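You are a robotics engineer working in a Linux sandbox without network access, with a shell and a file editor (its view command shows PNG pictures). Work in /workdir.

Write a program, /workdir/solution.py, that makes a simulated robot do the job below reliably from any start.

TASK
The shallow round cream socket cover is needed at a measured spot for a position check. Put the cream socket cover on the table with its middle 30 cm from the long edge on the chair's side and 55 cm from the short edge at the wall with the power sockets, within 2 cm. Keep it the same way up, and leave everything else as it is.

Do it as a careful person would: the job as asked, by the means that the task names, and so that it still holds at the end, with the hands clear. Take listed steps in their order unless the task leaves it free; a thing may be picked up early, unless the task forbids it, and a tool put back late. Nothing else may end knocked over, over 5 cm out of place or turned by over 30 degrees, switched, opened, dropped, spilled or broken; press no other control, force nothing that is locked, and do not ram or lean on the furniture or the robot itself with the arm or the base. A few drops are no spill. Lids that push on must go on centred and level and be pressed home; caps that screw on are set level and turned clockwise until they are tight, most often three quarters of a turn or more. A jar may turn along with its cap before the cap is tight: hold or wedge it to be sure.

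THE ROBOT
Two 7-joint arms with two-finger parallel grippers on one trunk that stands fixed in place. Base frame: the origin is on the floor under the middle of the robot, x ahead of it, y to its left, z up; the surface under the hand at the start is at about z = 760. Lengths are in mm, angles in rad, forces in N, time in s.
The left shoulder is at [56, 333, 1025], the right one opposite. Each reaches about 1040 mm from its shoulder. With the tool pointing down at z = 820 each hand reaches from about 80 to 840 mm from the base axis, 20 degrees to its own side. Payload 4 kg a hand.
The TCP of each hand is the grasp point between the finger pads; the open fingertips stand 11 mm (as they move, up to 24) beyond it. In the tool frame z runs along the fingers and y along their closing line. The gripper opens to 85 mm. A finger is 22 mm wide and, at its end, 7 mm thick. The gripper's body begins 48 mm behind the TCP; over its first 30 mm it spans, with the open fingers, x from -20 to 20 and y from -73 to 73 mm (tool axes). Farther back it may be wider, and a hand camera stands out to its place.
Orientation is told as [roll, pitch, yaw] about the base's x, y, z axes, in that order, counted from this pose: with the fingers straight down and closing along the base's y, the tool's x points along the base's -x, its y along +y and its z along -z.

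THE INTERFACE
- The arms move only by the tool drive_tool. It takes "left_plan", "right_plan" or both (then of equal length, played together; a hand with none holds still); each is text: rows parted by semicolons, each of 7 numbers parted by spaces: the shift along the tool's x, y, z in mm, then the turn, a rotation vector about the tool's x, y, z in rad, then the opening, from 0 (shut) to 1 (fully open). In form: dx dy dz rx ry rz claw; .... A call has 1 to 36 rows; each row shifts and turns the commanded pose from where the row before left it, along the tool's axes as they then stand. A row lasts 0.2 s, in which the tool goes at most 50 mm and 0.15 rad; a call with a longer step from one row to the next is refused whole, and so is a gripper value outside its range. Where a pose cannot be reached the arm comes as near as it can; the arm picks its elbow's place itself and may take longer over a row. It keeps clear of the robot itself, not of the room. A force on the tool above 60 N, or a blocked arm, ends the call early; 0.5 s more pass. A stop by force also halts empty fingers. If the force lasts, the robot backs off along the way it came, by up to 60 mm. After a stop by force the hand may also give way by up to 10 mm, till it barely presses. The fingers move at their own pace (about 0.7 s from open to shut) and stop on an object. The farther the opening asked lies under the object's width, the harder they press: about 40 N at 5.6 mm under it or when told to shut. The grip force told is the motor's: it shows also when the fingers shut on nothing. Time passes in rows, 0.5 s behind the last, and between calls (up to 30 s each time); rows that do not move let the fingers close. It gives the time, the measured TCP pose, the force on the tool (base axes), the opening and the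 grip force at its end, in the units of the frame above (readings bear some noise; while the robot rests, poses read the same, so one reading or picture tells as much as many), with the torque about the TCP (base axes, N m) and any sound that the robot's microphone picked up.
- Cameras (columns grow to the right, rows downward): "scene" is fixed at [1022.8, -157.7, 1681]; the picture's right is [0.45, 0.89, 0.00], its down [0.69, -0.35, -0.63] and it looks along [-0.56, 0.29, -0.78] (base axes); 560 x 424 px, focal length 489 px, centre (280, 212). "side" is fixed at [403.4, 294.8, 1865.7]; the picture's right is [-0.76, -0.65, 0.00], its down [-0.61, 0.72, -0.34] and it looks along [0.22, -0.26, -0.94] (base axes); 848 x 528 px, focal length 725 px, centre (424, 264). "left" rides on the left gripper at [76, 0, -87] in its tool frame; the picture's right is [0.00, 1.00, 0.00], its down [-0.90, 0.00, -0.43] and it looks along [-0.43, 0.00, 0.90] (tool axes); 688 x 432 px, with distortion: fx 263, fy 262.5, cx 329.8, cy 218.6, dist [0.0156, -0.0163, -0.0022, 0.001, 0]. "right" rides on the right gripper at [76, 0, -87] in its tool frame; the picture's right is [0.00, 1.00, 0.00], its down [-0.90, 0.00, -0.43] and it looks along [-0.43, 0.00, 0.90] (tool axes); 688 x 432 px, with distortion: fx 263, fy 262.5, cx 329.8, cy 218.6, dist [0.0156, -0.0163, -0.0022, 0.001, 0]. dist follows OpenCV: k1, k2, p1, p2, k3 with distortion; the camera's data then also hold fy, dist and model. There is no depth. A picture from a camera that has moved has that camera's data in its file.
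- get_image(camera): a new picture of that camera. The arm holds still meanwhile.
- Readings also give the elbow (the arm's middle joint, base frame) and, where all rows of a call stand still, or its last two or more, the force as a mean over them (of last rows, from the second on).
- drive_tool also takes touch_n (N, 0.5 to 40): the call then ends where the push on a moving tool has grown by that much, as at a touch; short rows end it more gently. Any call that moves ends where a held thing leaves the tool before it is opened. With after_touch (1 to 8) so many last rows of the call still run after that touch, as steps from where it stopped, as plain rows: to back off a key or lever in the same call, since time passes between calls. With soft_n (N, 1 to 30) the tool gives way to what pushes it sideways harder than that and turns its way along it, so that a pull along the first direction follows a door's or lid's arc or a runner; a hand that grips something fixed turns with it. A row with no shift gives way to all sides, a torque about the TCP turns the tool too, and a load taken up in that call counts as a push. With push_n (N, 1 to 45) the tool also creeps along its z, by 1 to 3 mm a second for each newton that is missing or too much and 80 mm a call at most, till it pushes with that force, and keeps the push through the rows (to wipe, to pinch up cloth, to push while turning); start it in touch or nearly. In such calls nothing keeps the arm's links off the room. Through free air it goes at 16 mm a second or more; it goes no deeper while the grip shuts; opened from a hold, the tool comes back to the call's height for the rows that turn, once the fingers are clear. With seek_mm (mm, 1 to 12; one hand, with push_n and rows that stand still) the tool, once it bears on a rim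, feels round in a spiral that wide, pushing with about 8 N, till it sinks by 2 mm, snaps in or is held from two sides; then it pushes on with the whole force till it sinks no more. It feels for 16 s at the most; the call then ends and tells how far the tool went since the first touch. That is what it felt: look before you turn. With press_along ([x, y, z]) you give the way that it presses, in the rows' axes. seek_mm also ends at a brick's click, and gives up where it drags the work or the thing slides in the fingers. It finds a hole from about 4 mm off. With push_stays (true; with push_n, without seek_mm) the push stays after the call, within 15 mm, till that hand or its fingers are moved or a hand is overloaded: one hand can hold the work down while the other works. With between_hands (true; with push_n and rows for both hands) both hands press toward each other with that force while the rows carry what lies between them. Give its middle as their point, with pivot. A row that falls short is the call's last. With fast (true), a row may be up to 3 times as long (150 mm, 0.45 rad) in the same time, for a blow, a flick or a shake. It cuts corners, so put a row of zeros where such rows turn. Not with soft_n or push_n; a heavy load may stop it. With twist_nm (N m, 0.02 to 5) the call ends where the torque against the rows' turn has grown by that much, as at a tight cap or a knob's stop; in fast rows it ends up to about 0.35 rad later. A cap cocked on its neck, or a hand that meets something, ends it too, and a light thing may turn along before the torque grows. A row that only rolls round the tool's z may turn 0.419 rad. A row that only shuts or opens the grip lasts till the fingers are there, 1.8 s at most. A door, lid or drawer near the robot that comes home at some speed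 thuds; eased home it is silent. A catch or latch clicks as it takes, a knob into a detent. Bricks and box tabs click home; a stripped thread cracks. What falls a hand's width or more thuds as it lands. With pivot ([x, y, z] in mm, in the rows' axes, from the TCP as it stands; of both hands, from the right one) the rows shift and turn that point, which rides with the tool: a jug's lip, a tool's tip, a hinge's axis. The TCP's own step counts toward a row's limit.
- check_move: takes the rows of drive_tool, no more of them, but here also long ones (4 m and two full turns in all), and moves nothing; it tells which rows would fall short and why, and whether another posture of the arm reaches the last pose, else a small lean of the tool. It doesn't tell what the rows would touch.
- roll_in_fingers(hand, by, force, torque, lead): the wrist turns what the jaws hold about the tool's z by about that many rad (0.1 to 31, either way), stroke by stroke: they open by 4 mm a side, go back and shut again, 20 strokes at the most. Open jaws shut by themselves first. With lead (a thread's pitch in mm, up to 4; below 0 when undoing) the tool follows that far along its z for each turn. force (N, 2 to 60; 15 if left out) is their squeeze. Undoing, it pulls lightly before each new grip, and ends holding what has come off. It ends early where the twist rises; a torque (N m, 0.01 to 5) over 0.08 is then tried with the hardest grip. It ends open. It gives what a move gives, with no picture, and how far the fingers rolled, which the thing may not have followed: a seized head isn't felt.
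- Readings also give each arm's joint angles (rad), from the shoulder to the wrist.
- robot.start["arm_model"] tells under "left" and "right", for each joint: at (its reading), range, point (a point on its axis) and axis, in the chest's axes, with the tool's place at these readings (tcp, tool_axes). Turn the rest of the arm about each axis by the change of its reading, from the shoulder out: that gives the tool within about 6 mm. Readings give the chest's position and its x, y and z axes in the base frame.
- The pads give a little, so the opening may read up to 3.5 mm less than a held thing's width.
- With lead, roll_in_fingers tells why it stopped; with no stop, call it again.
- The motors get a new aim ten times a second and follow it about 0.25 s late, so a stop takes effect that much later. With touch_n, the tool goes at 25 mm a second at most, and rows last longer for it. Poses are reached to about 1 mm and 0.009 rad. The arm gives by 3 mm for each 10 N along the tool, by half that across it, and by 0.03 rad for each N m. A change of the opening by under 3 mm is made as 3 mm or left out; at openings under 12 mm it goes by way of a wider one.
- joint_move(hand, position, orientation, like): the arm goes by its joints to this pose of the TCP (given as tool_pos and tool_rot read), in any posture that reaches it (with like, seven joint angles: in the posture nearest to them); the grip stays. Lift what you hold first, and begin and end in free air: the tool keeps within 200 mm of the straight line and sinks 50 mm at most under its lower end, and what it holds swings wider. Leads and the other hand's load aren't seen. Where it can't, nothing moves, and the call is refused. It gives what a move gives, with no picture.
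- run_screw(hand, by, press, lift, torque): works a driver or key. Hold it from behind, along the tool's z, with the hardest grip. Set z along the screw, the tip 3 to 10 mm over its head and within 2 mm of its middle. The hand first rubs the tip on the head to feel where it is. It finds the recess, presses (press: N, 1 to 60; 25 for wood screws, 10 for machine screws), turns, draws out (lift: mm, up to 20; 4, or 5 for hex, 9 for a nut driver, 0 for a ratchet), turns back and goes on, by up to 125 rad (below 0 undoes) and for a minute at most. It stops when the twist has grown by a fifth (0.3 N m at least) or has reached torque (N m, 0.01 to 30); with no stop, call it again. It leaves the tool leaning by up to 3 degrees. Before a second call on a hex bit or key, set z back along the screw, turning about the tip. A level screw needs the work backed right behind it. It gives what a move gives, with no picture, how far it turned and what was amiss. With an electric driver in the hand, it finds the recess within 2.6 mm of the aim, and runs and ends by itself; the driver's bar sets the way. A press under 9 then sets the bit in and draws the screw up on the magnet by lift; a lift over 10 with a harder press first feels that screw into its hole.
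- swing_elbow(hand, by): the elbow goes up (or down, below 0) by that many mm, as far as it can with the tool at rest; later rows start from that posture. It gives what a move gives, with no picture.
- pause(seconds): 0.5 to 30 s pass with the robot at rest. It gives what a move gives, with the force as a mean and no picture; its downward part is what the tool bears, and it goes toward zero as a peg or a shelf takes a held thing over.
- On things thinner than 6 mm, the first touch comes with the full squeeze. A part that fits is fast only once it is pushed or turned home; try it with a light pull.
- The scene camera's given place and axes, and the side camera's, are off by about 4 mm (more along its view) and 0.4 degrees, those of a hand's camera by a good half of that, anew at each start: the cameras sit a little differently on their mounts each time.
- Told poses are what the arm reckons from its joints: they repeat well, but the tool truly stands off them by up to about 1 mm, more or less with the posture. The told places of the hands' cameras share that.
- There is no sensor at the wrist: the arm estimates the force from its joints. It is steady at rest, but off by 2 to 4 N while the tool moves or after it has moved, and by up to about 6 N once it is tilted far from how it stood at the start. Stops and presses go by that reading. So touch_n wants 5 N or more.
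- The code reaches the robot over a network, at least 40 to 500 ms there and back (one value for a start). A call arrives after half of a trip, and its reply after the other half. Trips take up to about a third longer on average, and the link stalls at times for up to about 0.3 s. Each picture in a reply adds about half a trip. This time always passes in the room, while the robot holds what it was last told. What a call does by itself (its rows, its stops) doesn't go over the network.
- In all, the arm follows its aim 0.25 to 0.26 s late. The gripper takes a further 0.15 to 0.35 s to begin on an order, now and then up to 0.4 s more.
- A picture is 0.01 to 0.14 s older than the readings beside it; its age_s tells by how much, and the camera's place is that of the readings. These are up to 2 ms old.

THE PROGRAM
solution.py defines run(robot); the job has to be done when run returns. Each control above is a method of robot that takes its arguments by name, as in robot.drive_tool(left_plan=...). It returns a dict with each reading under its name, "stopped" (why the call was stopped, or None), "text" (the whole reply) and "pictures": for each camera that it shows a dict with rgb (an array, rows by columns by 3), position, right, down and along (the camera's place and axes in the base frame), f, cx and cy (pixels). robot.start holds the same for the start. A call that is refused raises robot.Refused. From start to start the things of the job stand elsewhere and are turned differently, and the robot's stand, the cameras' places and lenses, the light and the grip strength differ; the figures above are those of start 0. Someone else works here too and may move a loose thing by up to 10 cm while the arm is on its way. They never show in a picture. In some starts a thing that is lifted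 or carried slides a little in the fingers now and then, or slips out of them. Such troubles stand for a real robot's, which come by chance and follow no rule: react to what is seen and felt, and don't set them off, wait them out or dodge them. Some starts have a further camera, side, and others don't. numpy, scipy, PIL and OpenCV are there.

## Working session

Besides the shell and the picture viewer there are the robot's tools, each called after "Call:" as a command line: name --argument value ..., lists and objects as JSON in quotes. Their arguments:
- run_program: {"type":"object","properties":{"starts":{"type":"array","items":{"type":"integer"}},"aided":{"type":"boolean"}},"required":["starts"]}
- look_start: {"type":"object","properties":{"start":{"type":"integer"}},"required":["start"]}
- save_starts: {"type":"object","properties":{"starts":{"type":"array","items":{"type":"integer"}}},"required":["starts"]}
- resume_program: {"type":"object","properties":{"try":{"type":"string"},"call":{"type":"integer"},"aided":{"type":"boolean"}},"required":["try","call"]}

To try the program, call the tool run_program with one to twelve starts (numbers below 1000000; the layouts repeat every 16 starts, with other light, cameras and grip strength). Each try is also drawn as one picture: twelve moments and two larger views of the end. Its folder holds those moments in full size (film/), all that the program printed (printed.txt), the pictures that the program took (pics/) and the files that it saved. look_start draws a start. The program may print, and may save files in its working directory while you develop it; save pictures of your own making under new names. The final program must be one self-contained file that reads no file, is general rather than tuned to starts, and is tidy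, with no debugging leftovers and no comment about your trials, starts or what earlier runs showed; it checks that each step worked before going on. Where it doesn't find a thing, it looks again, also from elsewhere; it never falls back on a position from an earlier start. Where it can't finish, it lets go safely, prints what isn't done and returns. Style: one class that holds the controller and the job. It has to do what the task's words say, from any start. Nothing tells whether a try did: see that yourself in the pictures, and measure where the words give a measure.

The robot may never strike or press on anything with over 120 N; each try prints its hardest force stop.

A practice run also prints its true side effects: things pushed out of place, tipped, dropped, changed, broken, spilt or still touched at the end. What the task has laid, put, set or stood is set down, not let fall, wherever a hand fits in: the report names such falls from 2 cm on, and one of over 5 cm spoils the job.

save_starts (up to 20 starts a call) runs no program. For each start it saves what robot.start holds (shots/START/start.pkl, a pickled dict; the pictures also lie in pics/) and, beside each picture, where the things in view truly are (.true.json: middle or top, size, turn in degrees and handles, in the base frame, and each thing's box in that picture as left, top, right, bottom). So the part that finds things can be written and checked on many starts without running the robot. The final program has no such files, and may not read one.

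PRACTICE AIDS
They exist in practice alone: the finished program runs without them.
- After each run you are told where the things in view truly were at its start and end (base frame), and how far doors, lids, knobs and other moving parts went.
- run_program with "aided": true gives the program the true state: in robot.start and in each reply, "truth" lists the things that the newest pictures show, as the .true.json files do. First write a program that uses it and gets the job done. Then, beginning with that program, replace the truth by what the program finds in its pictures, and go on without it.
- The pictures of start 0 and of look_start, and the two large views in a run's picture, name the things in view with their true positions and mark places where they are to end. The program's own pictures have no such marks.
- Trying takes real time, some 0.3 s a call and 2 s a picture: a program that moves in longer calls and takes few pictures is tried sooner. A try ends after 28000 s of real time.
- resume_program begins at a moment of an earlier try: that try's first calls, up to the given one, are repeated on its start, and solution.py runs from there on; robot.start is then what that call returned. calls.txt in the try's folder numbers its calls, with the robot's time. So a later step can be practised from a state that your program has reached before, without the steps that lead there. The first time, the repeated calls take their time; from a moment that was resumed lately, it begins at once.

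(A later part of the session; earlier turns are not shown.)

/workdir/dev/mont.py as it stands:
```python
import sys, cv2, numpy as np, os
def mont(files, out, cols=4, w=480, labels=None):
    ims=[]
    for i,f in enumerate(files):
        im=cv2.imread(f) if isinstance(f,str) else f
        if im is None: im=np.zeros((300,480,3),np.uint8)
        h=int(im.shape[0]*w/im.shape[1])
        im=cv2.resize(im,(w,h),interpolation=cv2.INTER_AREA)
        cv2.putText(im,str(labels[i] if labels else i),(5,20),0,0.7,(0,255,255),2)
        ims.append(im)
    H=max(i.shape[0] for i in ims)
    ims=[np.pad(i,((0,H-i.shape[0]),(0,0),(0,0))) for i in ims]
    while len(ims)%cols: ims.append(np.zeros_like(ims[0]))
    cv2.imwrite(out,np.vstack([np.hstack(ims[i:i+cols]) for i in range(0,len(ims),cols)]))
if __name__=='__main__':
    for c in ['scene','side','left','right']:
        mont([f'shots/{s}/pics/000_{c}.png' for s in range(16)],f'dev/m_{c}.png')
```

View /workdir/dev/o.png

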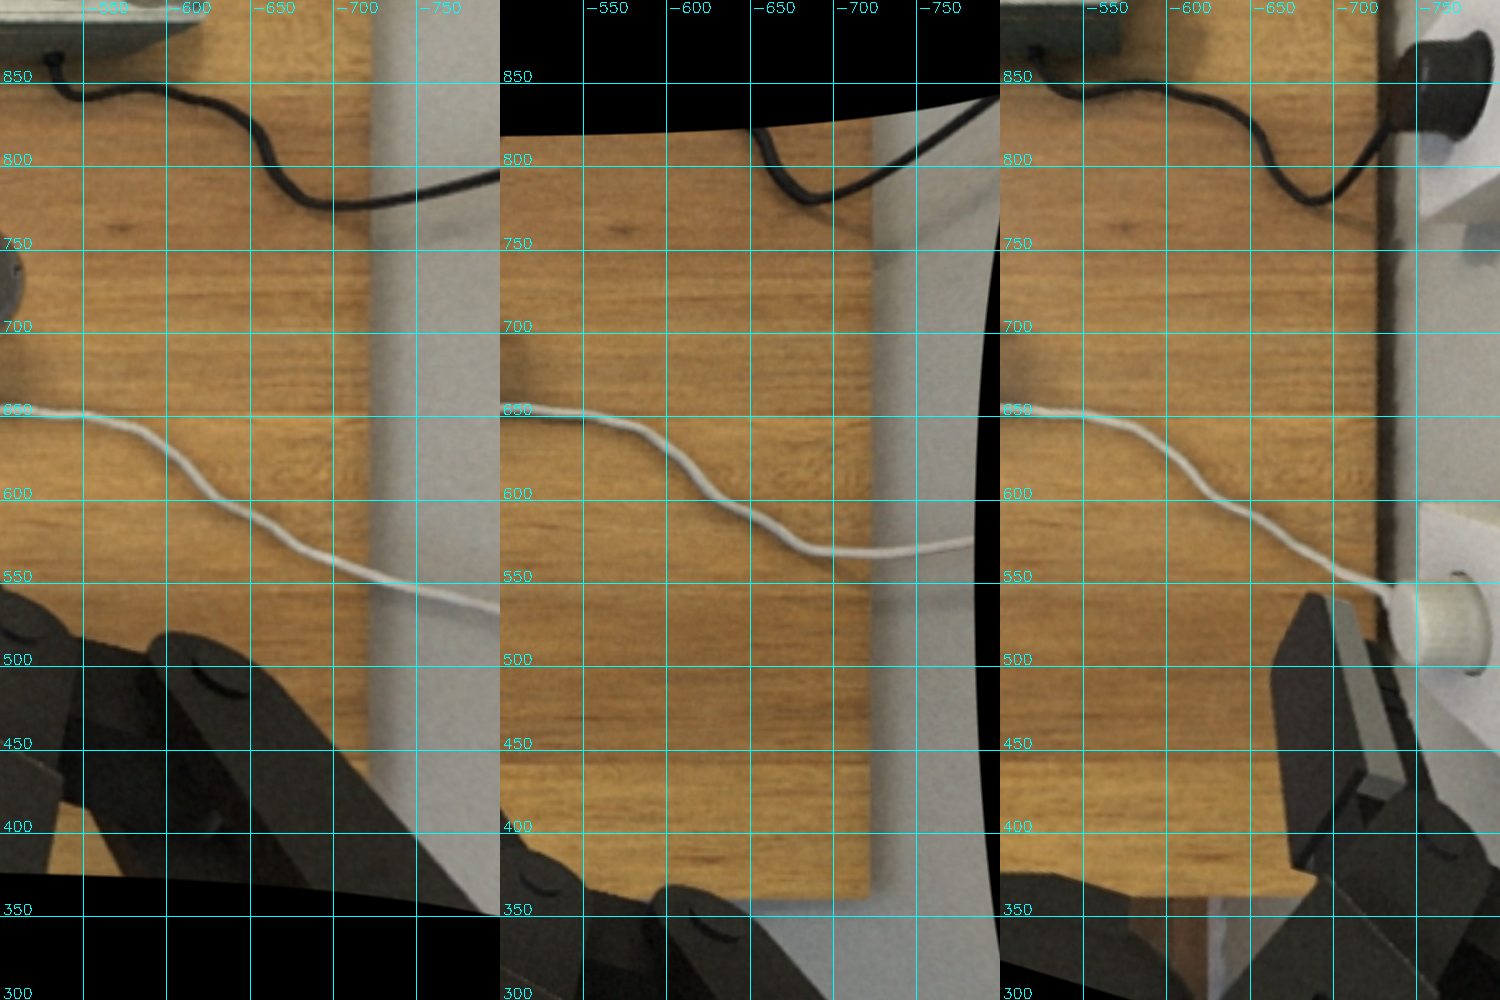

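```bash
cd /workdir; cat > solution.py <<'E'
import pickle
import numpy as np
from scipy.spatial.transform import Rotation as Rot
DOWN=np.diag([-1.,1.,-1.])
def attitude(az,lean):
    return (Rot.from_euler('z',az)*Rot.from_euler('y',-lean)*Rot.from_euler('z',np.pi)).as_matrix()@DOWN
class J:
    def __init__(s,r): s.r=r; s.st=r.start; s.log=[]
    def pose(s,h):
        return np.array(s.st[h+'_tool_pos']), Rot.from_euler('xyz',s.st[h+'_tool_rot']).as_matrix()@DOWN
    def rows(s,h,way,claw=1,stride=45):
        p,R=s.pose(h); out=[]
        for q,Q in way:
            q=np.array(q,float); Q=R if Q is None else Q
            rv=Rot.from_matrix(R.T@Q).as_rotvec()
            n=int(max(np.linalg.norm(q-p)/stride,np.linalg.norm(rv)/.14))+1
            step=(q-p)/n
            for i in range(n):
                out.append([*(R.T@step),*(rv/n),claw]); R=R@Rot.from_rotvec(rv/n).as_matrix()
            p=q
        return out
    def go(s,h,way,claw=1,stride=45,**k):
        rows=s.rows(h,way,claw,stride)
        for i in range(0,len(rows),36):
            t=';'.join(' '.join(f'{v:.4f}' for v in r) for r in rows[i:i+36])
            s.st=s.r.drive_tool(**{h+'_plan':t},**k)
            if s.st['stopped']: break
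        s.say(h,np.round(way[-1][0]))
        return s.st['stopped']
    def say(s,h,t):
        print(s.st['clock'],h,t,'->',s.st[h+'_tool_pos'],s.st[h+'_gripper_width'],s.st[h+'_grip_force'],s.st[h+'_wrist_force'],s.st[h+'_joint angles'],s.st[h+'_elbow'],s.st['stopped'],s.st.get('sound'))
        if s.st['stopped']: print(s.st['text'])
    def grip(s,h,c):
        s.st=s.r.drive_tool(**{h+'_plan':f'0 0 0 0 0 0 {c}'}); s.say(h,'grip')
    def look(s,h,tag):
        r=s.r.get_image(camera=h)
        s.truth=r.get('truth') or []
        s.log.append((h,r['pictures'][h],r.get('truth'),s.pose(h),tag))
        c=[t for t in s.truth if t['name']=='socket cover' and t['size'][2]<32]
        print('  look',tag,[(t['centre'],t['tilt']) for t in c])
        if c: s.cover=np.array(c[0]['centre'])
        for t in s.truth:
            if t['name']=='oak table': s.edge=t['top'][0]-458; s.wall=t['top'][1]-850
        return r
    def move(s,h,az,lean,route):
        R=attitude(az,lean); off=-R@np.array([-2,0,12.]); up=np.array([0,0,1.])
        for k in range(3):
            c=np.array([*s.cover[:2],773.])
            s.go(h,[(c+off+up*200,R)]); s.look(h,'high')
            c=np.array([*s.cover[:2],773.])
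            s.go(h,[(c+off+up*80,R)],.88); s.look(h,'hover')
            if np.linalg.norm(s.cover[:2]-c[:2])<3: break
        s.go(h,[(c+off+up*35,R)],.88)
        s.go(h,[(c+off,R)],.88,touch_n=8); s.look(h,'around')
        s.grip(h,0); s.look(h,'gripped')
        bad=s.go(h,[(c+off+up*30,R)],0,20); s.look(h,'lifted')
        for x,y,a in route:
            if bad: break
            R=attitude(a,lean); off=-R@np.array([-2,0,12.]); c=np.array([x,y,773.])
            bad=s.go(h,[(c+off+up*30,R)],0,25)
        s.look(h,'carried')
        if not bad:
            s.go(h,[(c+off-up*4,R)],0,touch_n=6); s.look(h,'down')
        s.grip(h,.88)
        p,R=s.pose(h)
        s.go(h,[(p+up*80,R)],.88); s.look(h,'left')
        s.go(h,[(p+up*200,R)]); s.look(h,'left high')
        return not bad
def run(robot):
    j=J(robot)
    try: job(j,robot)
    finally: pickle.dump(j.log,open('log.pkl','wb'))
def job(j,robot):
    L=np.radians(25)
    for h in ('left','right'):
        p,R=j.pose(h)
        j.go(h,[((p[0],p[1],1080),None)])
        m=robot.start['arm_model'][h]
        sg=np.sign(np.dot(m['axis'][6],m['tool_axes'][2]))
        turn=-np.sign(j.st[h+'_joint angles'][6])*sg*np.pi
        side=1 if h=='left' else -1
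        q=(520,side*350,1080)
        j.go(h,[(q,R@Rot.from_rotvec([0,0,turn/2]).as_matrix()),(q,attitude(0,L))])
    j.look('right','R0'); j.look('left','L0')
    e,w=j.edge,j.wall
    for h,poses in (('right',[((e+70,w+200,990),0,L),((e+70,w+450,990),0,L),((e+270,w+550,990),0,L),((e+70,w+700,990),0,L),((520,-350,1080),0,L)]),
                    ('left',[((e+70,w+850,990),0,L),((e+120,w+1020,1010),0,L),((e+300,w+1200,1010),0,L),((e+330,w+950,990),0,L)])):
        for i,(q,az,le) in enumerate(poses):
            j.go(h,[(q,attitude(az,le))]); j.look(h,h[0].upper()+str(i+1))
    for k in range(3):
        far=j.cover[0]>720
        if j.cover[1]>100:
            rt=[(j.cover[0]-30,w+1060,-.3),(e+150,w+1030,-.3),(e+62,w+930,0),(e+62,0,0)] if j.cover[0]>e+200 else [(e+62,w+930,0),(e+62,0,0)]
            j.move('left',-.7 if far else -1.0,np.radians(25 if far else 12),rt)
    j.go('left',[((520,350,1080),attitude(0,L))])
    for k in range(3):
        rt=[(e+62,w+490,0),(e+230,w+490,0),(e+300,w+550,0)] if j.cover[0]<e+150 else [(e+300,w+550,0)]
        if j.move('right',0,np.radians(12),rt): break
    print('goal',e+300,w+550,'cover',j.cover)
E
```

```text
(no output)
```

Call:
run_program --starts '[0,2]' --aided true

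```text
start 0: the program ran to its end; ended at 141 s after 93 calls; force stops 0; side effects: brass holder was pushed out of place; canopy was pushed out of place; sleeve holder was pushed out of place; brown holder was pushed out of place; sleeve holder was pushed out of place; domed holder was pushed out of place; picture: runs/004_start0/film.png
truly, at the start (base frame, mm): 
truly, at the end (base frame, mm): 
truly, parts that move: black connector turns from -70 (shut) to 70 (open) degrees: -0 at the start, -0 to -0 on the way, -0 at the end; test lamp switch turns from -22 (shut) to 22 (open) degrees: -22 at the start, -22 to -22 on the way, -22 at the end; black connector lead second wire bend turns from -70 (shut) to 70 (open) degrees: -0 at the start, -0 to -0 on the way, -0 at the end; black connector lead first wire bend turns from -70 (shut) to 70 (open) degrees: -0 at the start, -0 to -0 on the way, -0 at the end; blue connector turns from -70 (shut) to 70 (open) degrees: -0 at the start, -0 to -0 on the way, -0 at the end; blue connector lead first wire bend turns from -70 (shut) to 70 (open) degrees: -0 at the start, -0 to -0 on the way, -0 at the end; lot one bulb carton flap turns from 0 (shut) to 170 (open) degrees: 0 at the start, 0 to 0 on the way, 0 at the end; lot two bulb carton flap turns from 0 (shut) to 170 (open) degrees: 0 at the start, 0 to 0 on the way, 0 at the end
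0.2, 2.3] [0.716, 0.648, -0.173, 1.826, 0.471, 0.593, -1.23] [254.0, -167.9, 1361.1] None None
  look lifted []
128.0 right [ 421. -240.  815.] -> [421.9, -240.3, 815.0] 55.2 38.4 [-0.8, -0.4, 1.4] [0.143, 0.457, -0.19, 2.267, 0.595, 0.265, -0.867] [244.0, -309.0, 1403.0] None None
130.3 right [ 589. -240.  815.] -> [589.6, -240.7, 815.5] 55.2 37.7 [-1.4, -0.1, 1.4] [-0.037, 0.714, -0.349, 1.724, 0.511, 0.581, -0.616] [333.9, -346.0, 1343.9] None None
132.0 right [ 659. -180.  815.] -> [658.7, -179.2, 815.2] 55.2 38.2 [-1.6, -0.8, 1.5] [0.082, 0.855, -0.349, 1.407, 0.475, 0.759, -0.613] [376.1, -309.9, 1302.0] None None
  look carried []
135.2 right [ 659. -180.  781.] -> [660.4, -180.0, 786.5] 55.2 38.2 [-0.1, -0.4, 2.6] [0.091, 0.899, -0.325, 1.419, 0.487, 0.698, -0.625] [386.9, -305.8, 1289.0] stopped in row 1 (right hand): the force on the tool changed by as much as was asked; the commanded pose now lies on the row's line, as far along as the tool got None
clock: 135.2
left_tool_pos: [519.0, 350.2, 1080.8]
left_tool_rot: [0.0, 0.436, -3.14]
left_wrist_force: [1.2, -1.2, 1.5]
left_torque: [0.08, 0.1, 0.06]
left_gripper_width: 85.2
left_grip_force: 0.0
left_joint angles: [-1.194, 0.353, -1.482, 1.752, -2.602, -0.965, 2.709]
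left_elbow: [101.0, 464.0, 1421.7]
right_tool_pos: [660.4, -180.0, 786.5]
right_tool_rot: [-0.002, 0.211, 3.142]
right_wrist_force: [-0.1, -0.4, 2.6]
right_torque: [0.1, 0.03, -0.01]
right_gripper_width: 55.2
right_grip_force: 38.2
right_joint angles: [0.091, 0.899, -0.325, 1.419, 0.487, 0.698, -0.625]
right_elbow: [386.9, -305.8, 1289.0]
right joints allow a turn about the tool's z of: [3.491, -4.014]
chest position: [-0.1, 0.1, 1024.7]
chest axes: [[1.0, 0.0, 0.0], [0.0, 1.0, 0.0], [0.0, 0.0, 1.0]]
stopped in row 1 (right hand): the force on the tool changed by as much as was asked; the commanded pose now lies on the row's line, as far along as the tool got
  look down []
137.1 right grip -> [660.4, -180.0, 786.5] 75.1 0.1 [0.2, -0.2, 1.7] [0.091, 0.899, -0.325, 1.421, 0.487, 0.696, -0.625] [386.9, -305.8, 1289.0] None None
138.3 right [ 660. -180.  866.] -> [659.5, -179.7, 866.5] 74.8 0.1 [-1.1, -1.2, 1.8] [0.07, 0.787, -0.37, 1.358, 0.426, 0.867, -0.562] [356.0, -314.9, 1324.0] None None
  look left []
140.2 right [ 660. -180.  986.] -> [660.4, -180.1, 986.8] 84.8 0.0 [-1.3, -0.6, 1.0] [0.065, 0.675, -0.405, 1.157, 0.347, 1.166, -0.471] [321.1, -319.0, 1354.9] None None
  look left high []
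goal 660.0 -180.0 cover [422.   1. 775.]

start 2: the program crashed; ended at 14 s after 6 calls; force stops 0; side effects: none; picture: runs/004_start2/film.png
truly, at the start (base frame, mm): 
truly, at the end (base frame, mm): 
1.0 left [ 412.  646. 1080.] -> [411.8, 645.9, 1080.7] 85.1 0.0 [1.1, -1.3, -1.9] [-0.539, 0.391, 0.307, 1.269, -0.115, 1.499, -2.309] [195.8, 418.0, 1412.9] None None
6.5 left [ 520  350 1080] -> [520.1, 349.6, 1080.9] 85.1 0.0 [0.1, -0.8, -2.7] [-0.361, 0.077, -0.319, 1.765, 0.002, 0.869, 0.047] [87.0, 346.0, 1444.1] None None
7.7 right [ 513. -182. 1080.] -> [512.4, -182.0, 1080.3] 85.1 0.0 [-2.1, -0.5, 0.2] [-0.159, 0.511, -0.833, 1.232, 0.37, 1.545, 2.527] [258.0, -369.1, 1394.0] None None
13.1 right [ 520 -350 1080] -> [519.4, -350.9, 1080.1] 85.1 0.1 [-0.1, -1.5, 2.1] [-0.291, 0.072, -0.241, 1.773, -0.01, 0.862, 0.058] [85.9, -343.0, 1445.1] None None
  look R0 []
  look L0 []
Traceback (most recent call last):
  File "solution.py", line 71, in run
    try: job(j,robot)
         ~~~^^^^^^^^^
  File "solution.py", line 85, in job
    e,w=j.edge,j.wall
        ^^^^^^
AttributeError: 'J' object has no attribute 'edge'
```

```bash
cd /workdir/runs/004_start0; grep -v "^left_\|^right_\|^chest\|^clock" printed.txt | cut -c1-230
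```

```text
0.9 left [ 287.  593. 1080.] -> [286.7, 592.2, 1080.4] 85.2 0.0 [-0.1, -0.8, 2.1] [-0.941, 0.091, -0.087, 1.653, 0.007, 1.398, -2.29] [78.0, 363.1, 1443.9] None None
6.5 left [ 520  350 1080] -> [519.7, 350.5, 1078.8] 85.2 0.1 [1.1, -0.5, 0.9] [-0.852, 0.133, -0.878, 1.756, 0.129, 0.871, -0.061] [88.1, 373.1, 1443.0] None None
7.9 right [ 515. -172. 1080.] -> [514.8, -171.9, 1080.6] 85.2 0.0 [0.0, -1.6, 1.3] [-0.073, 0.499, -0.716, 1.208, 0.319, 1.545, 2.553] [256.9, -351.0, 1396.0] None None
13.5 right [ 520 -350 1080] -> [521.0, -349.9, 1079.4] 85.2 0.2 [-1.3, -0.9, 2.1] [-0.199, 0.072, -0.141, 1.772, -0.023, 0.864, 0.065] [88.0, -340.9, 1444.9] None None
  look R0 [([762.0, 316.0, 775.0], 0)]
  look L0 [([762.0, 316.0, 775.0], 0)]
17.0 right [ 430. -530.  990.] -> [431.4, -530.0, 991.3] 85.2 0.0 [-2.2, 0.2, 2.1] [-0.606, 0.115, 0.101, 2.032, -0.452, 0.707, 1.009] [97.1, -362.0, 1443.2] None None
  look R1 [([762.0, 316.0, 775.0], 0)]
19.7 right [ 430. -280.  990.] -> [428.6, -279.3, 989.4] 85.2 0.1 [-0.8, -0.8, 0.8] [-0.175, -0.033, -0.368, 2.192, 0.138, 0.559, -0.295] [43.0, -333.0, 1445.0] None None
  look R2 [([762.0, 316.0, 775.0], 0)]
22.7 right [ 630. -180.  990.] -> [628.9, -180.4, 989.7] 85.2 0.0 [-0.7, 0.1, 2.4] [0.098, 0.466, -0.34, 1.571, 0.449, 0.757, -0.642] [246.9, -317.1, 1402.0] None None
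  look R3 []
25.9 right [430. -30. 990.] -> [429.2, -30.0, 990.4] 85.2 0.2 [-2.2, -0.6, 2.2] [0.639, 0.29, -0.328, 1.827, 0.6, 0.857, -1.299] [157.9, -263.9, 1429.2] None None
  look R4 []
29.5 right [ 520 -350 1080] -> [520.9, -348.8, 1080.1] 85.2 0.0 [-0.4, 0.5, 2.3] [-0.094, 0.066, -0.038, 1.775, -0.024, 0.864, 0.073] [86.9, -337.9, 1445.2] None None
  look R5 [([762.0, 316.0, 775.0], 0)]
32.1 left [430. 120. 990.] -> [429.6, 119.5, 989.1] 85.2 0.0 [1.3, -0.5, 3.2] [0.168, 0.18, -0.637, 2.005, 0.618, 0.763, -1.182] [130.9, 324.9, 1438.9] None None
  look L1 []
34.4 left [ 480.  290. 1010.] -> [480.4, 291.2, 1010.1] 85.2 0.1 [0.5, -2.6, 0.5] [-0.328, 0.065, -0.478, 2.026, 0.152, 0.632, -0.246] [80.9, 344.1, 1444.9] None None
  look L2 []
37.6 left [ 660.  470. 1010.] -> [659.1, 469.0, 1009.3] 85.2 0.1 [-0.8, -1.6, 0.7] [-0.564, 0.522, -0.443, 1.431, 0.173, 0.806, 0.127] [231.9, 446.0, 1391.0] None None
  look L3 [([762.0, 316.0, 775.0], 0)]
40.9 left [690. 220. 990.] -> [690.8, 222.0, 990.9] 85.2 0.1 [1.7, -0.8, 1.9] [0.031, 0.569, -0.298, 1.384, 0.367, 0.812, -0.452] [285.0, 328.9, 1380.0] None None
  look L4 [([762.0, 316.0, 775.0], 0)]
44.3 left [760. 318. 985.] -> [759.4, 317.2, 983.9] 85.2 0.1 [0.5, -0.3, 1.9] [-0.398, 0.874, -0.705, 0.967, 0.278, 1.086, 0.604] [351.9, 459.8, 1298.0] None None
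  look high [([762.0, 316.0, 775.0], 0)]
46.1 left [760. 318. 865.] -> [760.4, 318.2, 865.8] 75.1 0.0 [1.1, 0.2, 1.4] [-0.412, 0.984, -0.654, 1.148, 0.309, 0.808, 0.616] [376.1, 476.1, 1261.2] None None
  look hover [([762.0, 316.0, 775.0], 0)]
47.8 left [760. 318. 820.] -> [759.1, 318.1, 819.4] 75.1 0.0 [0.8, -1.9, 1.2] [-0.403, 1.037, -0.625, 1.196, 0.33, 0.709, 0.618] [389.1, 478.1, 1242.0] None None
50.0 left [760. 318. 785.] -> [759.0, 318.4, 784.7] 75.1 0.1 [0.0, -0.5, 2.6] [-0.403, 1.089, -0.611, 1.206, 0.337, 0.654, 0.627] [399.0, 481.1, 1223.0] None None
  look around [([762.0, 316.0, 775.0], 0)]
52.6 left grip -> [759.2, 318.1, 787.1] 54.8 39.6 [1.9, -0.5, 6.3] [-0.401, 1.08, -0.607, 1.22, 0.34, 0.637, 0.621] [397.0, 480.2, 1226.0] None None
  look gripped [([763.0, 316.0, 776.0], 2)]
54.3 left [760. 318. 815.] -> [759.2, 318.4, 812.1] 54.4 38.0 [2.5, -0.9, -0.7] [-0.405, 1.054, -0.625, 1.183, 0.325, 0.716, 0.634] [392.1, 479.0, 1236.0] None None
  look lifted [([763.0, 316.0, 800.0], 3)]
56.2 left [729. 331. 815.] -> [729.3, 330.3, 814.7] 54.4 37.9 [1.1, -0.7, 0.4] [-0.288, 0.883, -0.386, 1.452, 0.302, 0.452, 0.147] [369.1, 428.1, 1294.0] None None
58.8 left [507. 301. 815.] -> [507.1, 300.5, 814.2] 54.4 37.8 [1.2, -0.6, 2.4] [-0.215, 0.545, -0.241, 2.248, 0.283, -0.054, 0.045] [269.9, 382.1, 1385.1] None None
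61.1 left [419. 200. 815.] -> [417.4, 200.9, 814.0] 54.4 37.7 [1.4, -1.0, 1.0] [0.764, 0.478, 0.326, 2.463, -0.333, -0.18, -0.157] [205.1, 199.1, 1398.0] None None
63.9 left [419.  -0. 815.] -> [420.4, -0.2, 814.8] 54.4 37.6 [1.6, 1.5, 1.8] [1.508, 0.747, 0.81, 2.014, -0.559, 0.323, -0.417] [85.0, 41.9, 1330.0] None None
  look carried []
66.6 left [419.  -0. 781.] -> [419.1, 0.8, 788.4] 54.4 37.6 [0.8, -1.4, 2.6] [1.459, 0.787, 0.731, 2.03, -0.592, 0.246, -0.405] [99.9, 31.9, 1319.0] stopped in row 1 (left hand): the force on the tool changed by as much as was ask
left joints allow a turn about the tool's z of: [5.236, -3.316]
stopped in row 1 (left hand): the force on the tool changed by as much as was asked; the commanded pose now lies on the row's line, as far along as the tool got
  look down []
68.5 left grip -> [419.0, 0.6, 788.4] 74.8 0.0 [0.7, -1.8, 2.0] [1.459, 0.787, 0.73, 2.028, -0.592, 0.246, -0.405] [99.9, 31.9, 1319.0] None None
69.7 left [419.   1. 868.] -> [418.1, 0.8, 868.2] 74.8 0.0 [0.2, 0.6, 0.5] [1.602, 0.656, 0.949, 1.986, -0.464, 0.459, -0.459] [59.9, 69.1, 1355.2] None None
  look left []
71.5 left [419.   1. 988.] -> [419.8, 0.3, 988.8] 84.8 0.1 [0.4, -0.9, 1.5] [1.777, 0.511, 1.204, 1.801, -0.272, 0.808, -0.548] [26.0, 121.0, 1388.9] None None
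  look left high []
75.1 left [761. 318. 985.] -> [759.4, 318.6, 985.3] 84.8 0.1 [-0.5, -1.2, -0.1] [0.096, 0.801, 0.51, 0.998, -0.757, 1.213, 1.134] [364.0, 306.8, 1315.0] None None
  look high [([422.0, 1.0, 775.0], 0)]
78.5 left [420.   3. 865.] -> [419.8, 2.3, 865.1] 74.8 0.0 [0.7, -0.8, 0.9] [1.089, 0.461, 0.445, 2.115, -0.827, 0.237, 0.744] [153.1, 165.1, 1400.0] None None
  look hover []
80.2 left [420.   3. 820.] -> [420.9, 2.7, 819.6] 74.8 0.0 [1.4, -1.1, 2.7] [0.799, 0.55, 0.075, 2.143, -0.956, 0.028, 0.904] [216.9, 175.9, 1382.8] None None
82.6 left [420.   3. 785.] -> [418.6, 2.6, 784.8] 74.8 0.1 [0.3, 0.7, 1.3] [0.6, 0.656, -0.202, 2.164, -0.881, -0.176, 0.869] [274.0, 190.3, 1359.2] None None
  look around []
85.0 left grip -> [419.0, 2.3, 786.7] 55.6 38.6 [0.0, 0.4, 4.8] [0.602, 0.653, -0.206, 2.169, -0.88, -0.187, 0.866] [273.2, 190.2, 1360.1] None None
  look gripped []
86.6 left [420.   3. 815.] -> [419.4, 3.4, 813.2] 54.8 37.5 [0.9, -0.1, 0.3] [0.778, 0.564, 0.045, 2.145, -0.96, 0.01, 0.913] [223.9, 176.1, 1380.2] None None
  look lifted []
91.8 left [730. 331. 815.] -> [730.1, 331.3, 813.5] 54.8 37.5 [-0.4, -0.4, 0.8] [0.066, 0.846, 0.25, 1.48, -0.731, 0.518, 0.948] [376.0, 315.0, 1302.9] None None
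94.7 left [507. 301. 815.] -> [506.7, 300.8, 816.9] 54.8 36.7 [1.7, -1.0, 0.8] [-0.312, 0.557, -0.374, 2.244, -0.918, -0.072, 1.26] [267.8, 402.8, 1383.1] None None
96.7 left [419. 200. 815.] -> [417.9, 200.3, 813.9] 54.8 36.9 [1.3, -0.8, 1.3] [0.042, 0.562, -0.623, 2.423, -1.292, -0.548, 0.834] [280.9, 326.7, 1382.9] None None
99.4 left [419.  -0. 815.] -> [418.7, -0.6, 814.5] 54.8 37.2 [-0.6, 0.8, 2.2] [0.501, 0.749, -0.688, 1.991, -1.763, -0.826, 1.005] [312.0, 200.0, 1336.0] None None
  look carried []
102.2 left [419.  -0. 781.] -> [419.0, -0.4, 787.8] 54.8 37.8 [1.7, -1.0, 2.6] [0.527, 0.803, -0.646, 1.995, -1.695, -0.806, 0.932] [322.9, 185.1, 1320.0] stopped in row 1 (left hand): the force on the tool changed by as much as w
left joints allow a turn about the tool's z of: [2.094, -5.061]
stopped in row 1 (left hand): the force on the tool changed by as much as was asked; the commanded pose now lies on the row's line, as far along as the tool got
  look down []
104.3 left grip -> [419.1, -0.3, 787.8] 74.8 0.1 [1.9, -0.9, 1.8] [0.527, 0.803, -0.646, 1.995, -1.695, -0.806, 0.932] [322.9, 185.1, 1320.0] None None
105.5 left [419.  -0. 868.] -> [419.8, 0.9, 867.9] 74.8 0.0 [1.5, 0.0, 0.6] [0.447, 0.642, -0.756, 1.941, -1.948, -0.88, 1.199] [287.0, 229.1, 1364.0] None None
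  look left []
107.4 left [419.  -0. 988.] -> [418.2, -1.5, 987.8] 85.2 0.0 [0.1, 0.2, -1.2] [0.325, 0.468, -0.92, 1.759, -2.243, -1.084, 1.539] [238.0, 277.8, 1403.0] None None
  look left high []
110.5 left [ 520  350 1080] -> [518.9, 350.5, 1081.7] 85.2 0.1 [0.3, -2.1, 0.6] [-1.199, 0.356, -1.487, 1.751, -2.606, -0.965, 2.716] [101.2, 465.1, 1421.2] None None
113.8 right [421.   1. 985.] -> [421.8, -0.1, 986.4] 85.2 0.0 [-1.0, -0.7, 1.4] [0.625, 0.4, -0.298, 1.599, 0.319, 1.045, -1.038] [194.9, -239.9, 1412.9] None None
  look high []
116.9 right [421.   1. 865.] -> [420.6, 0.9, 864.4] 75.1 0.0 [-0.4, -0.2, 0.9] [0.695, 0.559, -0.213, 1.785, 0.431, 0.716, -1.183] [233.9, -191.9, 1381.9] None None
  look hover []
118.4 right [421.   1. 820.] -> [421.8, 0.9, 820.8] 75.1 0.0 [-1.4, -0.1, 0.8] [0.716, 0.635, -0.175, 1.822, 0.464, 0.606, -1.223] [251.1, -171.0, 1364.0] None None
120.6 right [421.   1. 785.] -> [422.2, 1.3, 784.6] 75.1 0.1 [0.1, -0.3, 0.7] [0.742, 0.702, -0.134, 1.852, 0.511, 0.501, -1.279] [263.1, -151.0, 1347.0] None None
  look around []
123.0 right grip -> [421.8, 1.9, 785.4] 55.6 39.6 [0.8, -1.7, 2.9] [0.752, 0.698, -0.126, 1.859, 0.517, 0.494, -1.288] [261.0, -149.9, 1347.9] None None
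  look gripped []
124.7 right [421.   1. 815.] -> [421.6, 1.1, 815.1] 55.2 37.9 [-1.6, -0.2, 2.3] [0.716, 0.648, -0.173, 1.826, 0.471, 0.593, -1.23] [254.0, -167.9, 1361.1] None None
  look lifted []
128.0 right [ 421. -240.  815.] -> [421.9, -240.3, 815.0] 55.2 38.4 [-0.8, -0.4, 1.4] [0.143, 0.457, -0.19, 2.267, 0.595, 0.265, -0.867] [244.0, -309.0, 1403.0] None None
130.3 right [ 589. -240.  815.] -> [589.6, -240.7, 815.5] 55.2 37.7 [-1.4, -0.1, 1.4] [-0.037, 0.714, -0.349, 1.724, 0.511, 0.581, -0.616] [333.9, -346.0, 1343.9] None None
132.0 right [ 659. -180.  815.] -> [658.7, -179.2, 815.2] 55.2 38.2 [-1.6, -0.8, 1.5] [0.082, 0.855, -0.349, 1.407, 0.475, 0.759, -0.613] [376.1, -309.9, 1302.0] None None
  look carried []
135.2 right [ 659. -180.  781.] -> [660.4, -180.0, 786.5] 55.2 38.2 [-0.1, -0.4, 2.6] [0.091, 0.899, -0.325, 1.419, 0.487, 0.698, -0.625] [386.9, -305.8, 1289.0] stopped in row 1 (right hand): the force on the tool changed by as m
right joints allow a turn about the tool's z of: [3.491, -4.014]
stopped in row 1 (right hand): the force on the tool changed by as much as was asked; the commanded pose now lies on the row's line, as far along as the tool got
  look down []
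137.1 right grip -> [660.4, -180.0, 786.5] 75.1 0.1 [0.2, -0.2, 1.7] [0.091, 0.899, -0.325, 1.421, 0.487, 0.696, -0.625] [386.9, -305.8, 1289.0] None None
138.3 right [ 660. -180.  866.] -> [659.5, -179.7, 866.5] 74.8 0.1 [-1.1, -1.2, 1.8] [0.07, 0.787, -0.37, 1.358, 0.426, 0.867, -0.562] [356.0, -314.9, 1324.0] None None
  look left []
140.2 right [ 660. -180.  986.] -> [660.4, -180.1, 986.8] 84.8 0.0 [-1.3, -0.6, 1.0] [0.065, 0.675, -0.405, 1.157, 0.347, 1.166, -0.471] [321.1, -319.0, 1354.9] None None
  look left high []
goal 660.0 -180.0 cover [422.   1. 775.]
```

View /workdir/runs/004_start0/film.png

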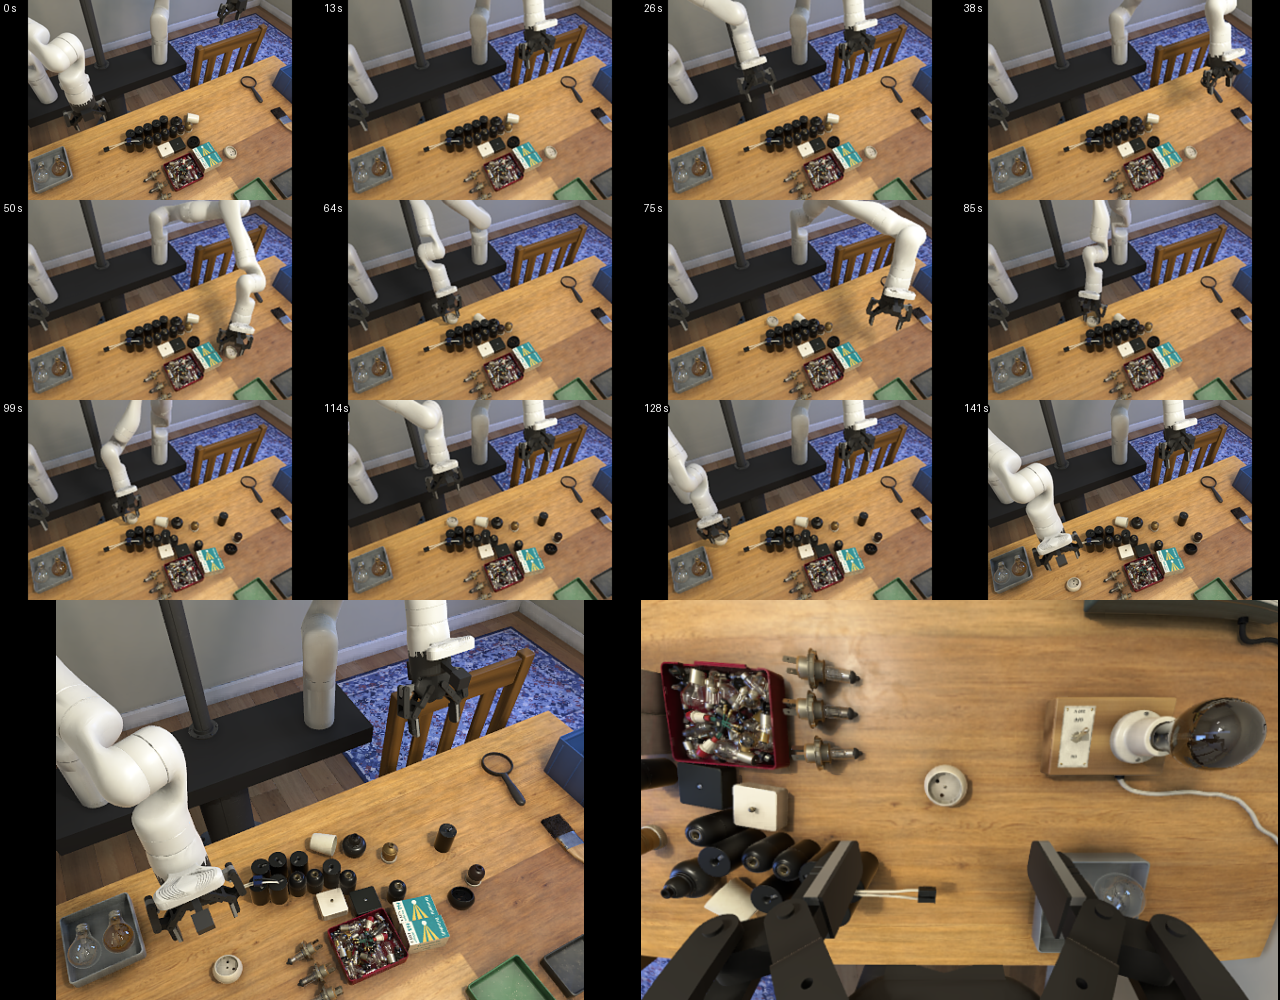

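```bash
cd /workdir/dev; python3 -c "
from geo import *
from mont import mont
log=pickle.load(open('../runs/004_start0/log.pkl','rb'))
idx=[0,1,2,4,11,12,13,14,15,16,19,29]
mont([log[i][1]['rgb'][...,::-1] for i in idx],'o.png',cols=3,w=660,labels=[str(i)+log[i][4] for i in idx])
"
```

```text
(no output)
```

View /workdir/dev/o.png

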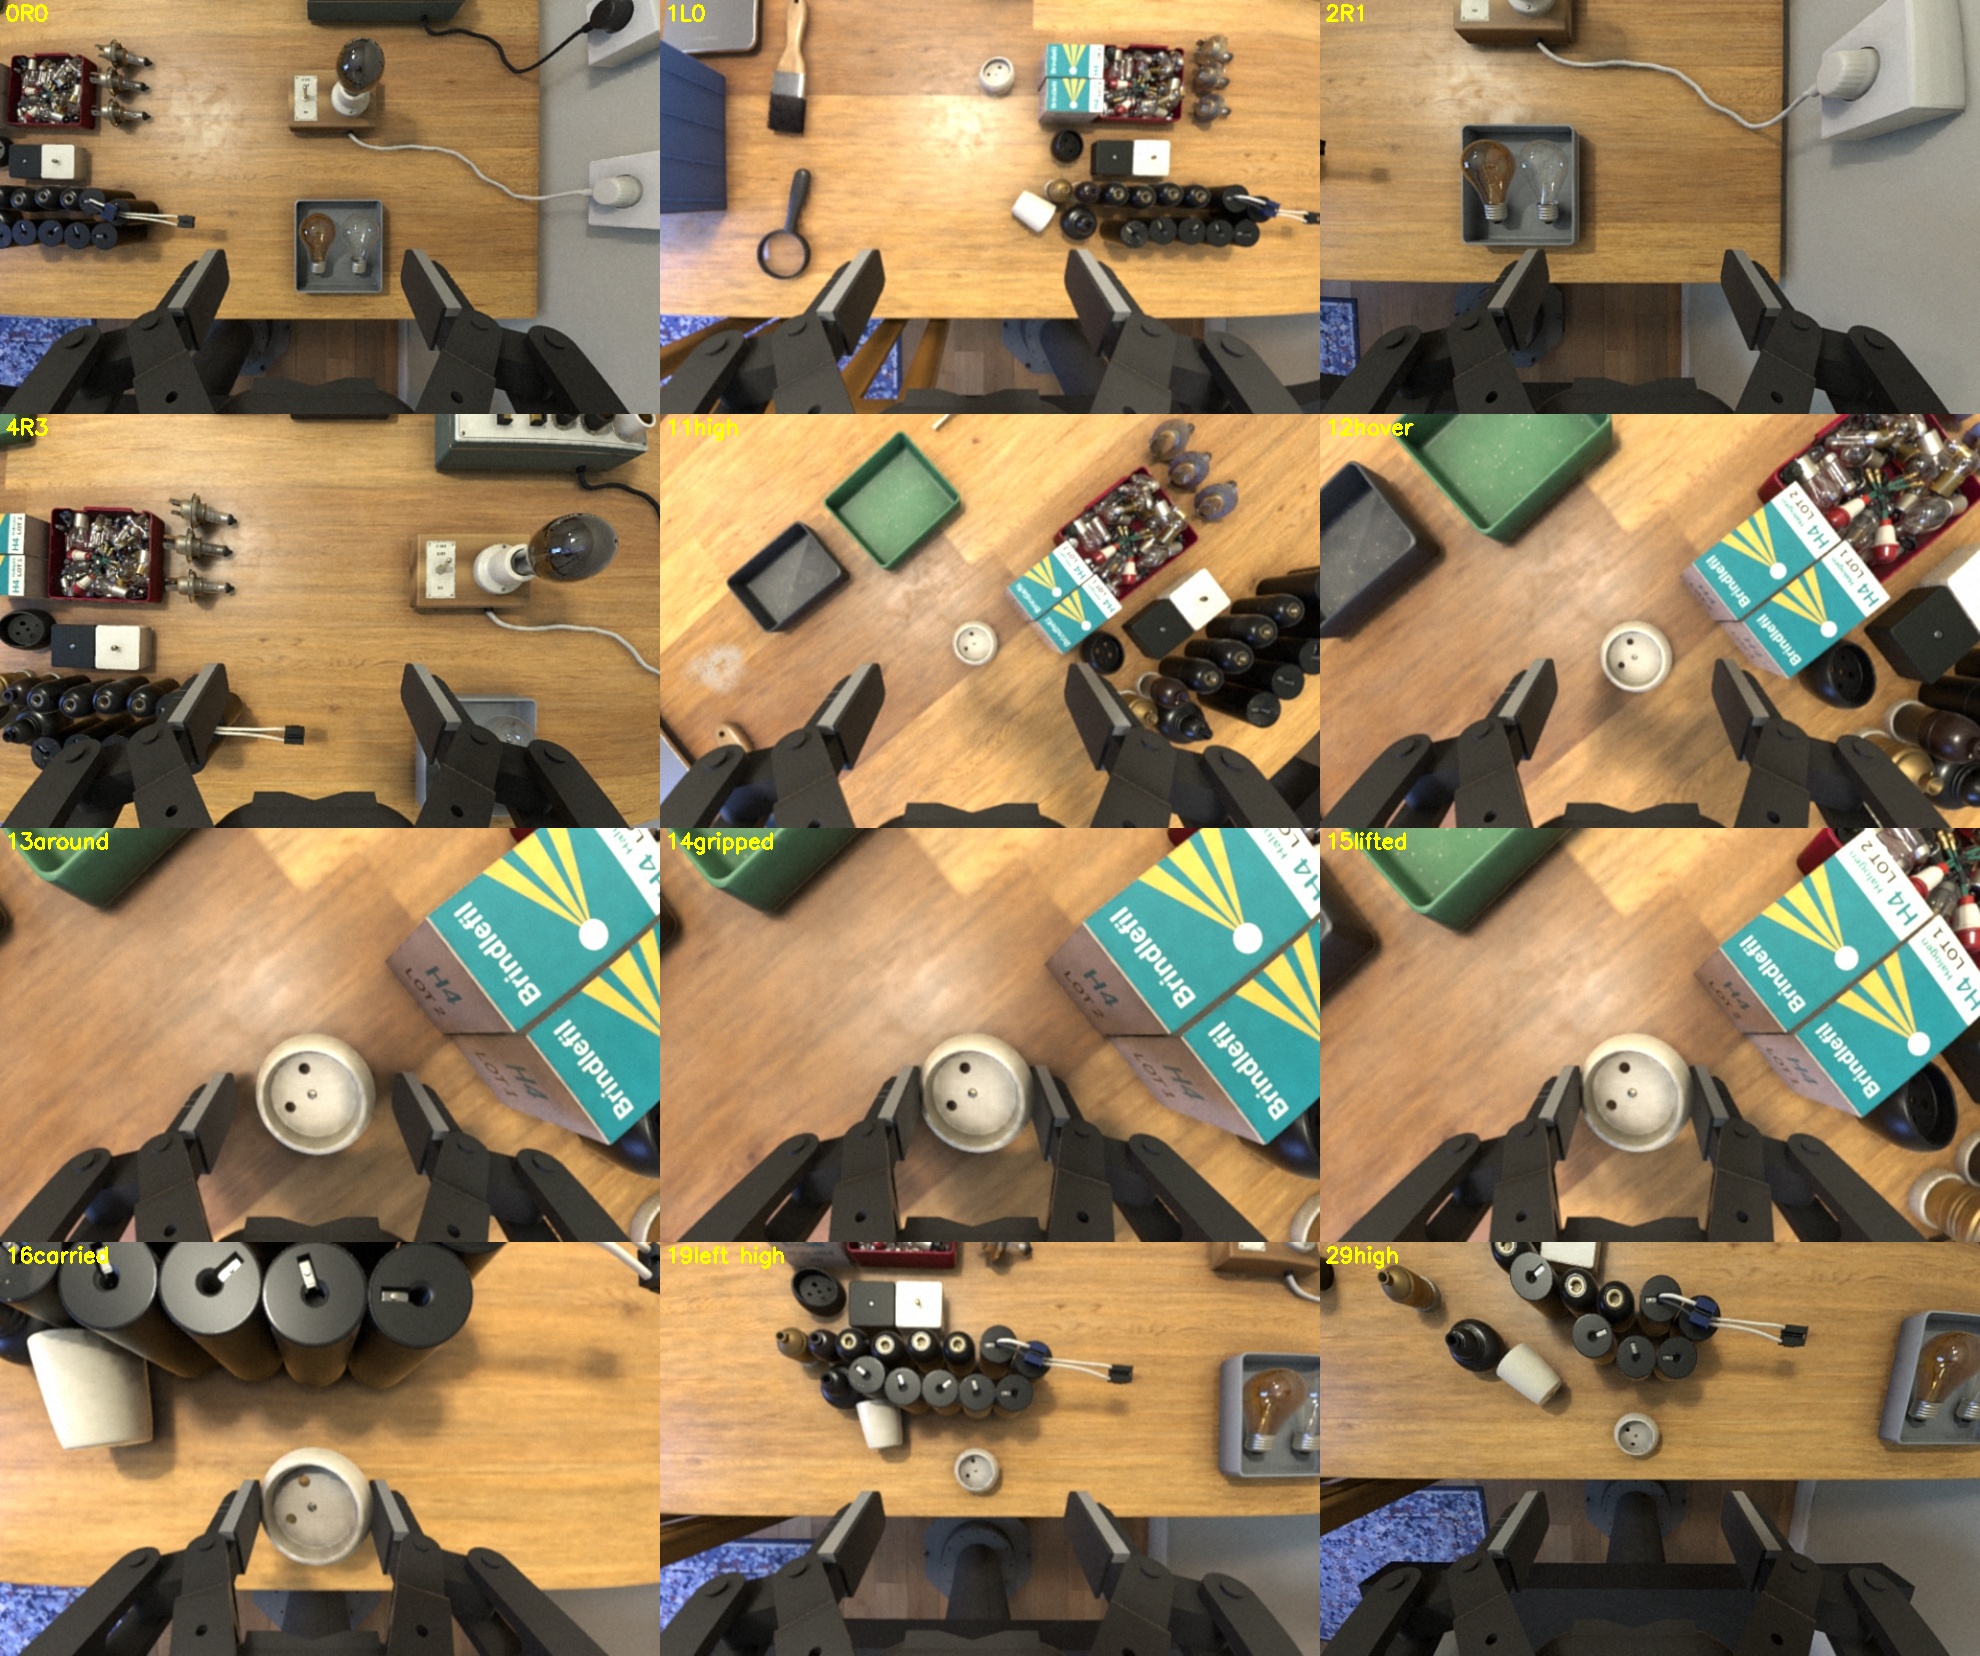

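```bash
cd /workdir; cp solution.py dev/draft1.py; python3 - <<'E'
s=open('solution.py').read()
s=s[:s.index("    e,w=j.edge,j.wall")]
s+='''    for h,poses in (('right',[(480,-520,990),(480,-300,990),(680,-220,990),(480,-60,990),(520,-350,1080)]),
                    ('left',[(480,100,990),(560,290,1010),(720,430,1010),(740,170,990),(730,290,950)])):
        for i,q in enumerate(poses):
            j.go(h,[(q,attitude(0,L))])
            if q[2]<1080: j.look(h,h[0].upper()+str(i+1))
'''
s=s.replace("        s.say(h,np.round(way[-1][0]))\n","").replace("        print('  look',tag,[(t['centre'],t['tilt']) for t in c])\n","")
open('solution.py','w').write(s)
E
```

```text
(no output)
```

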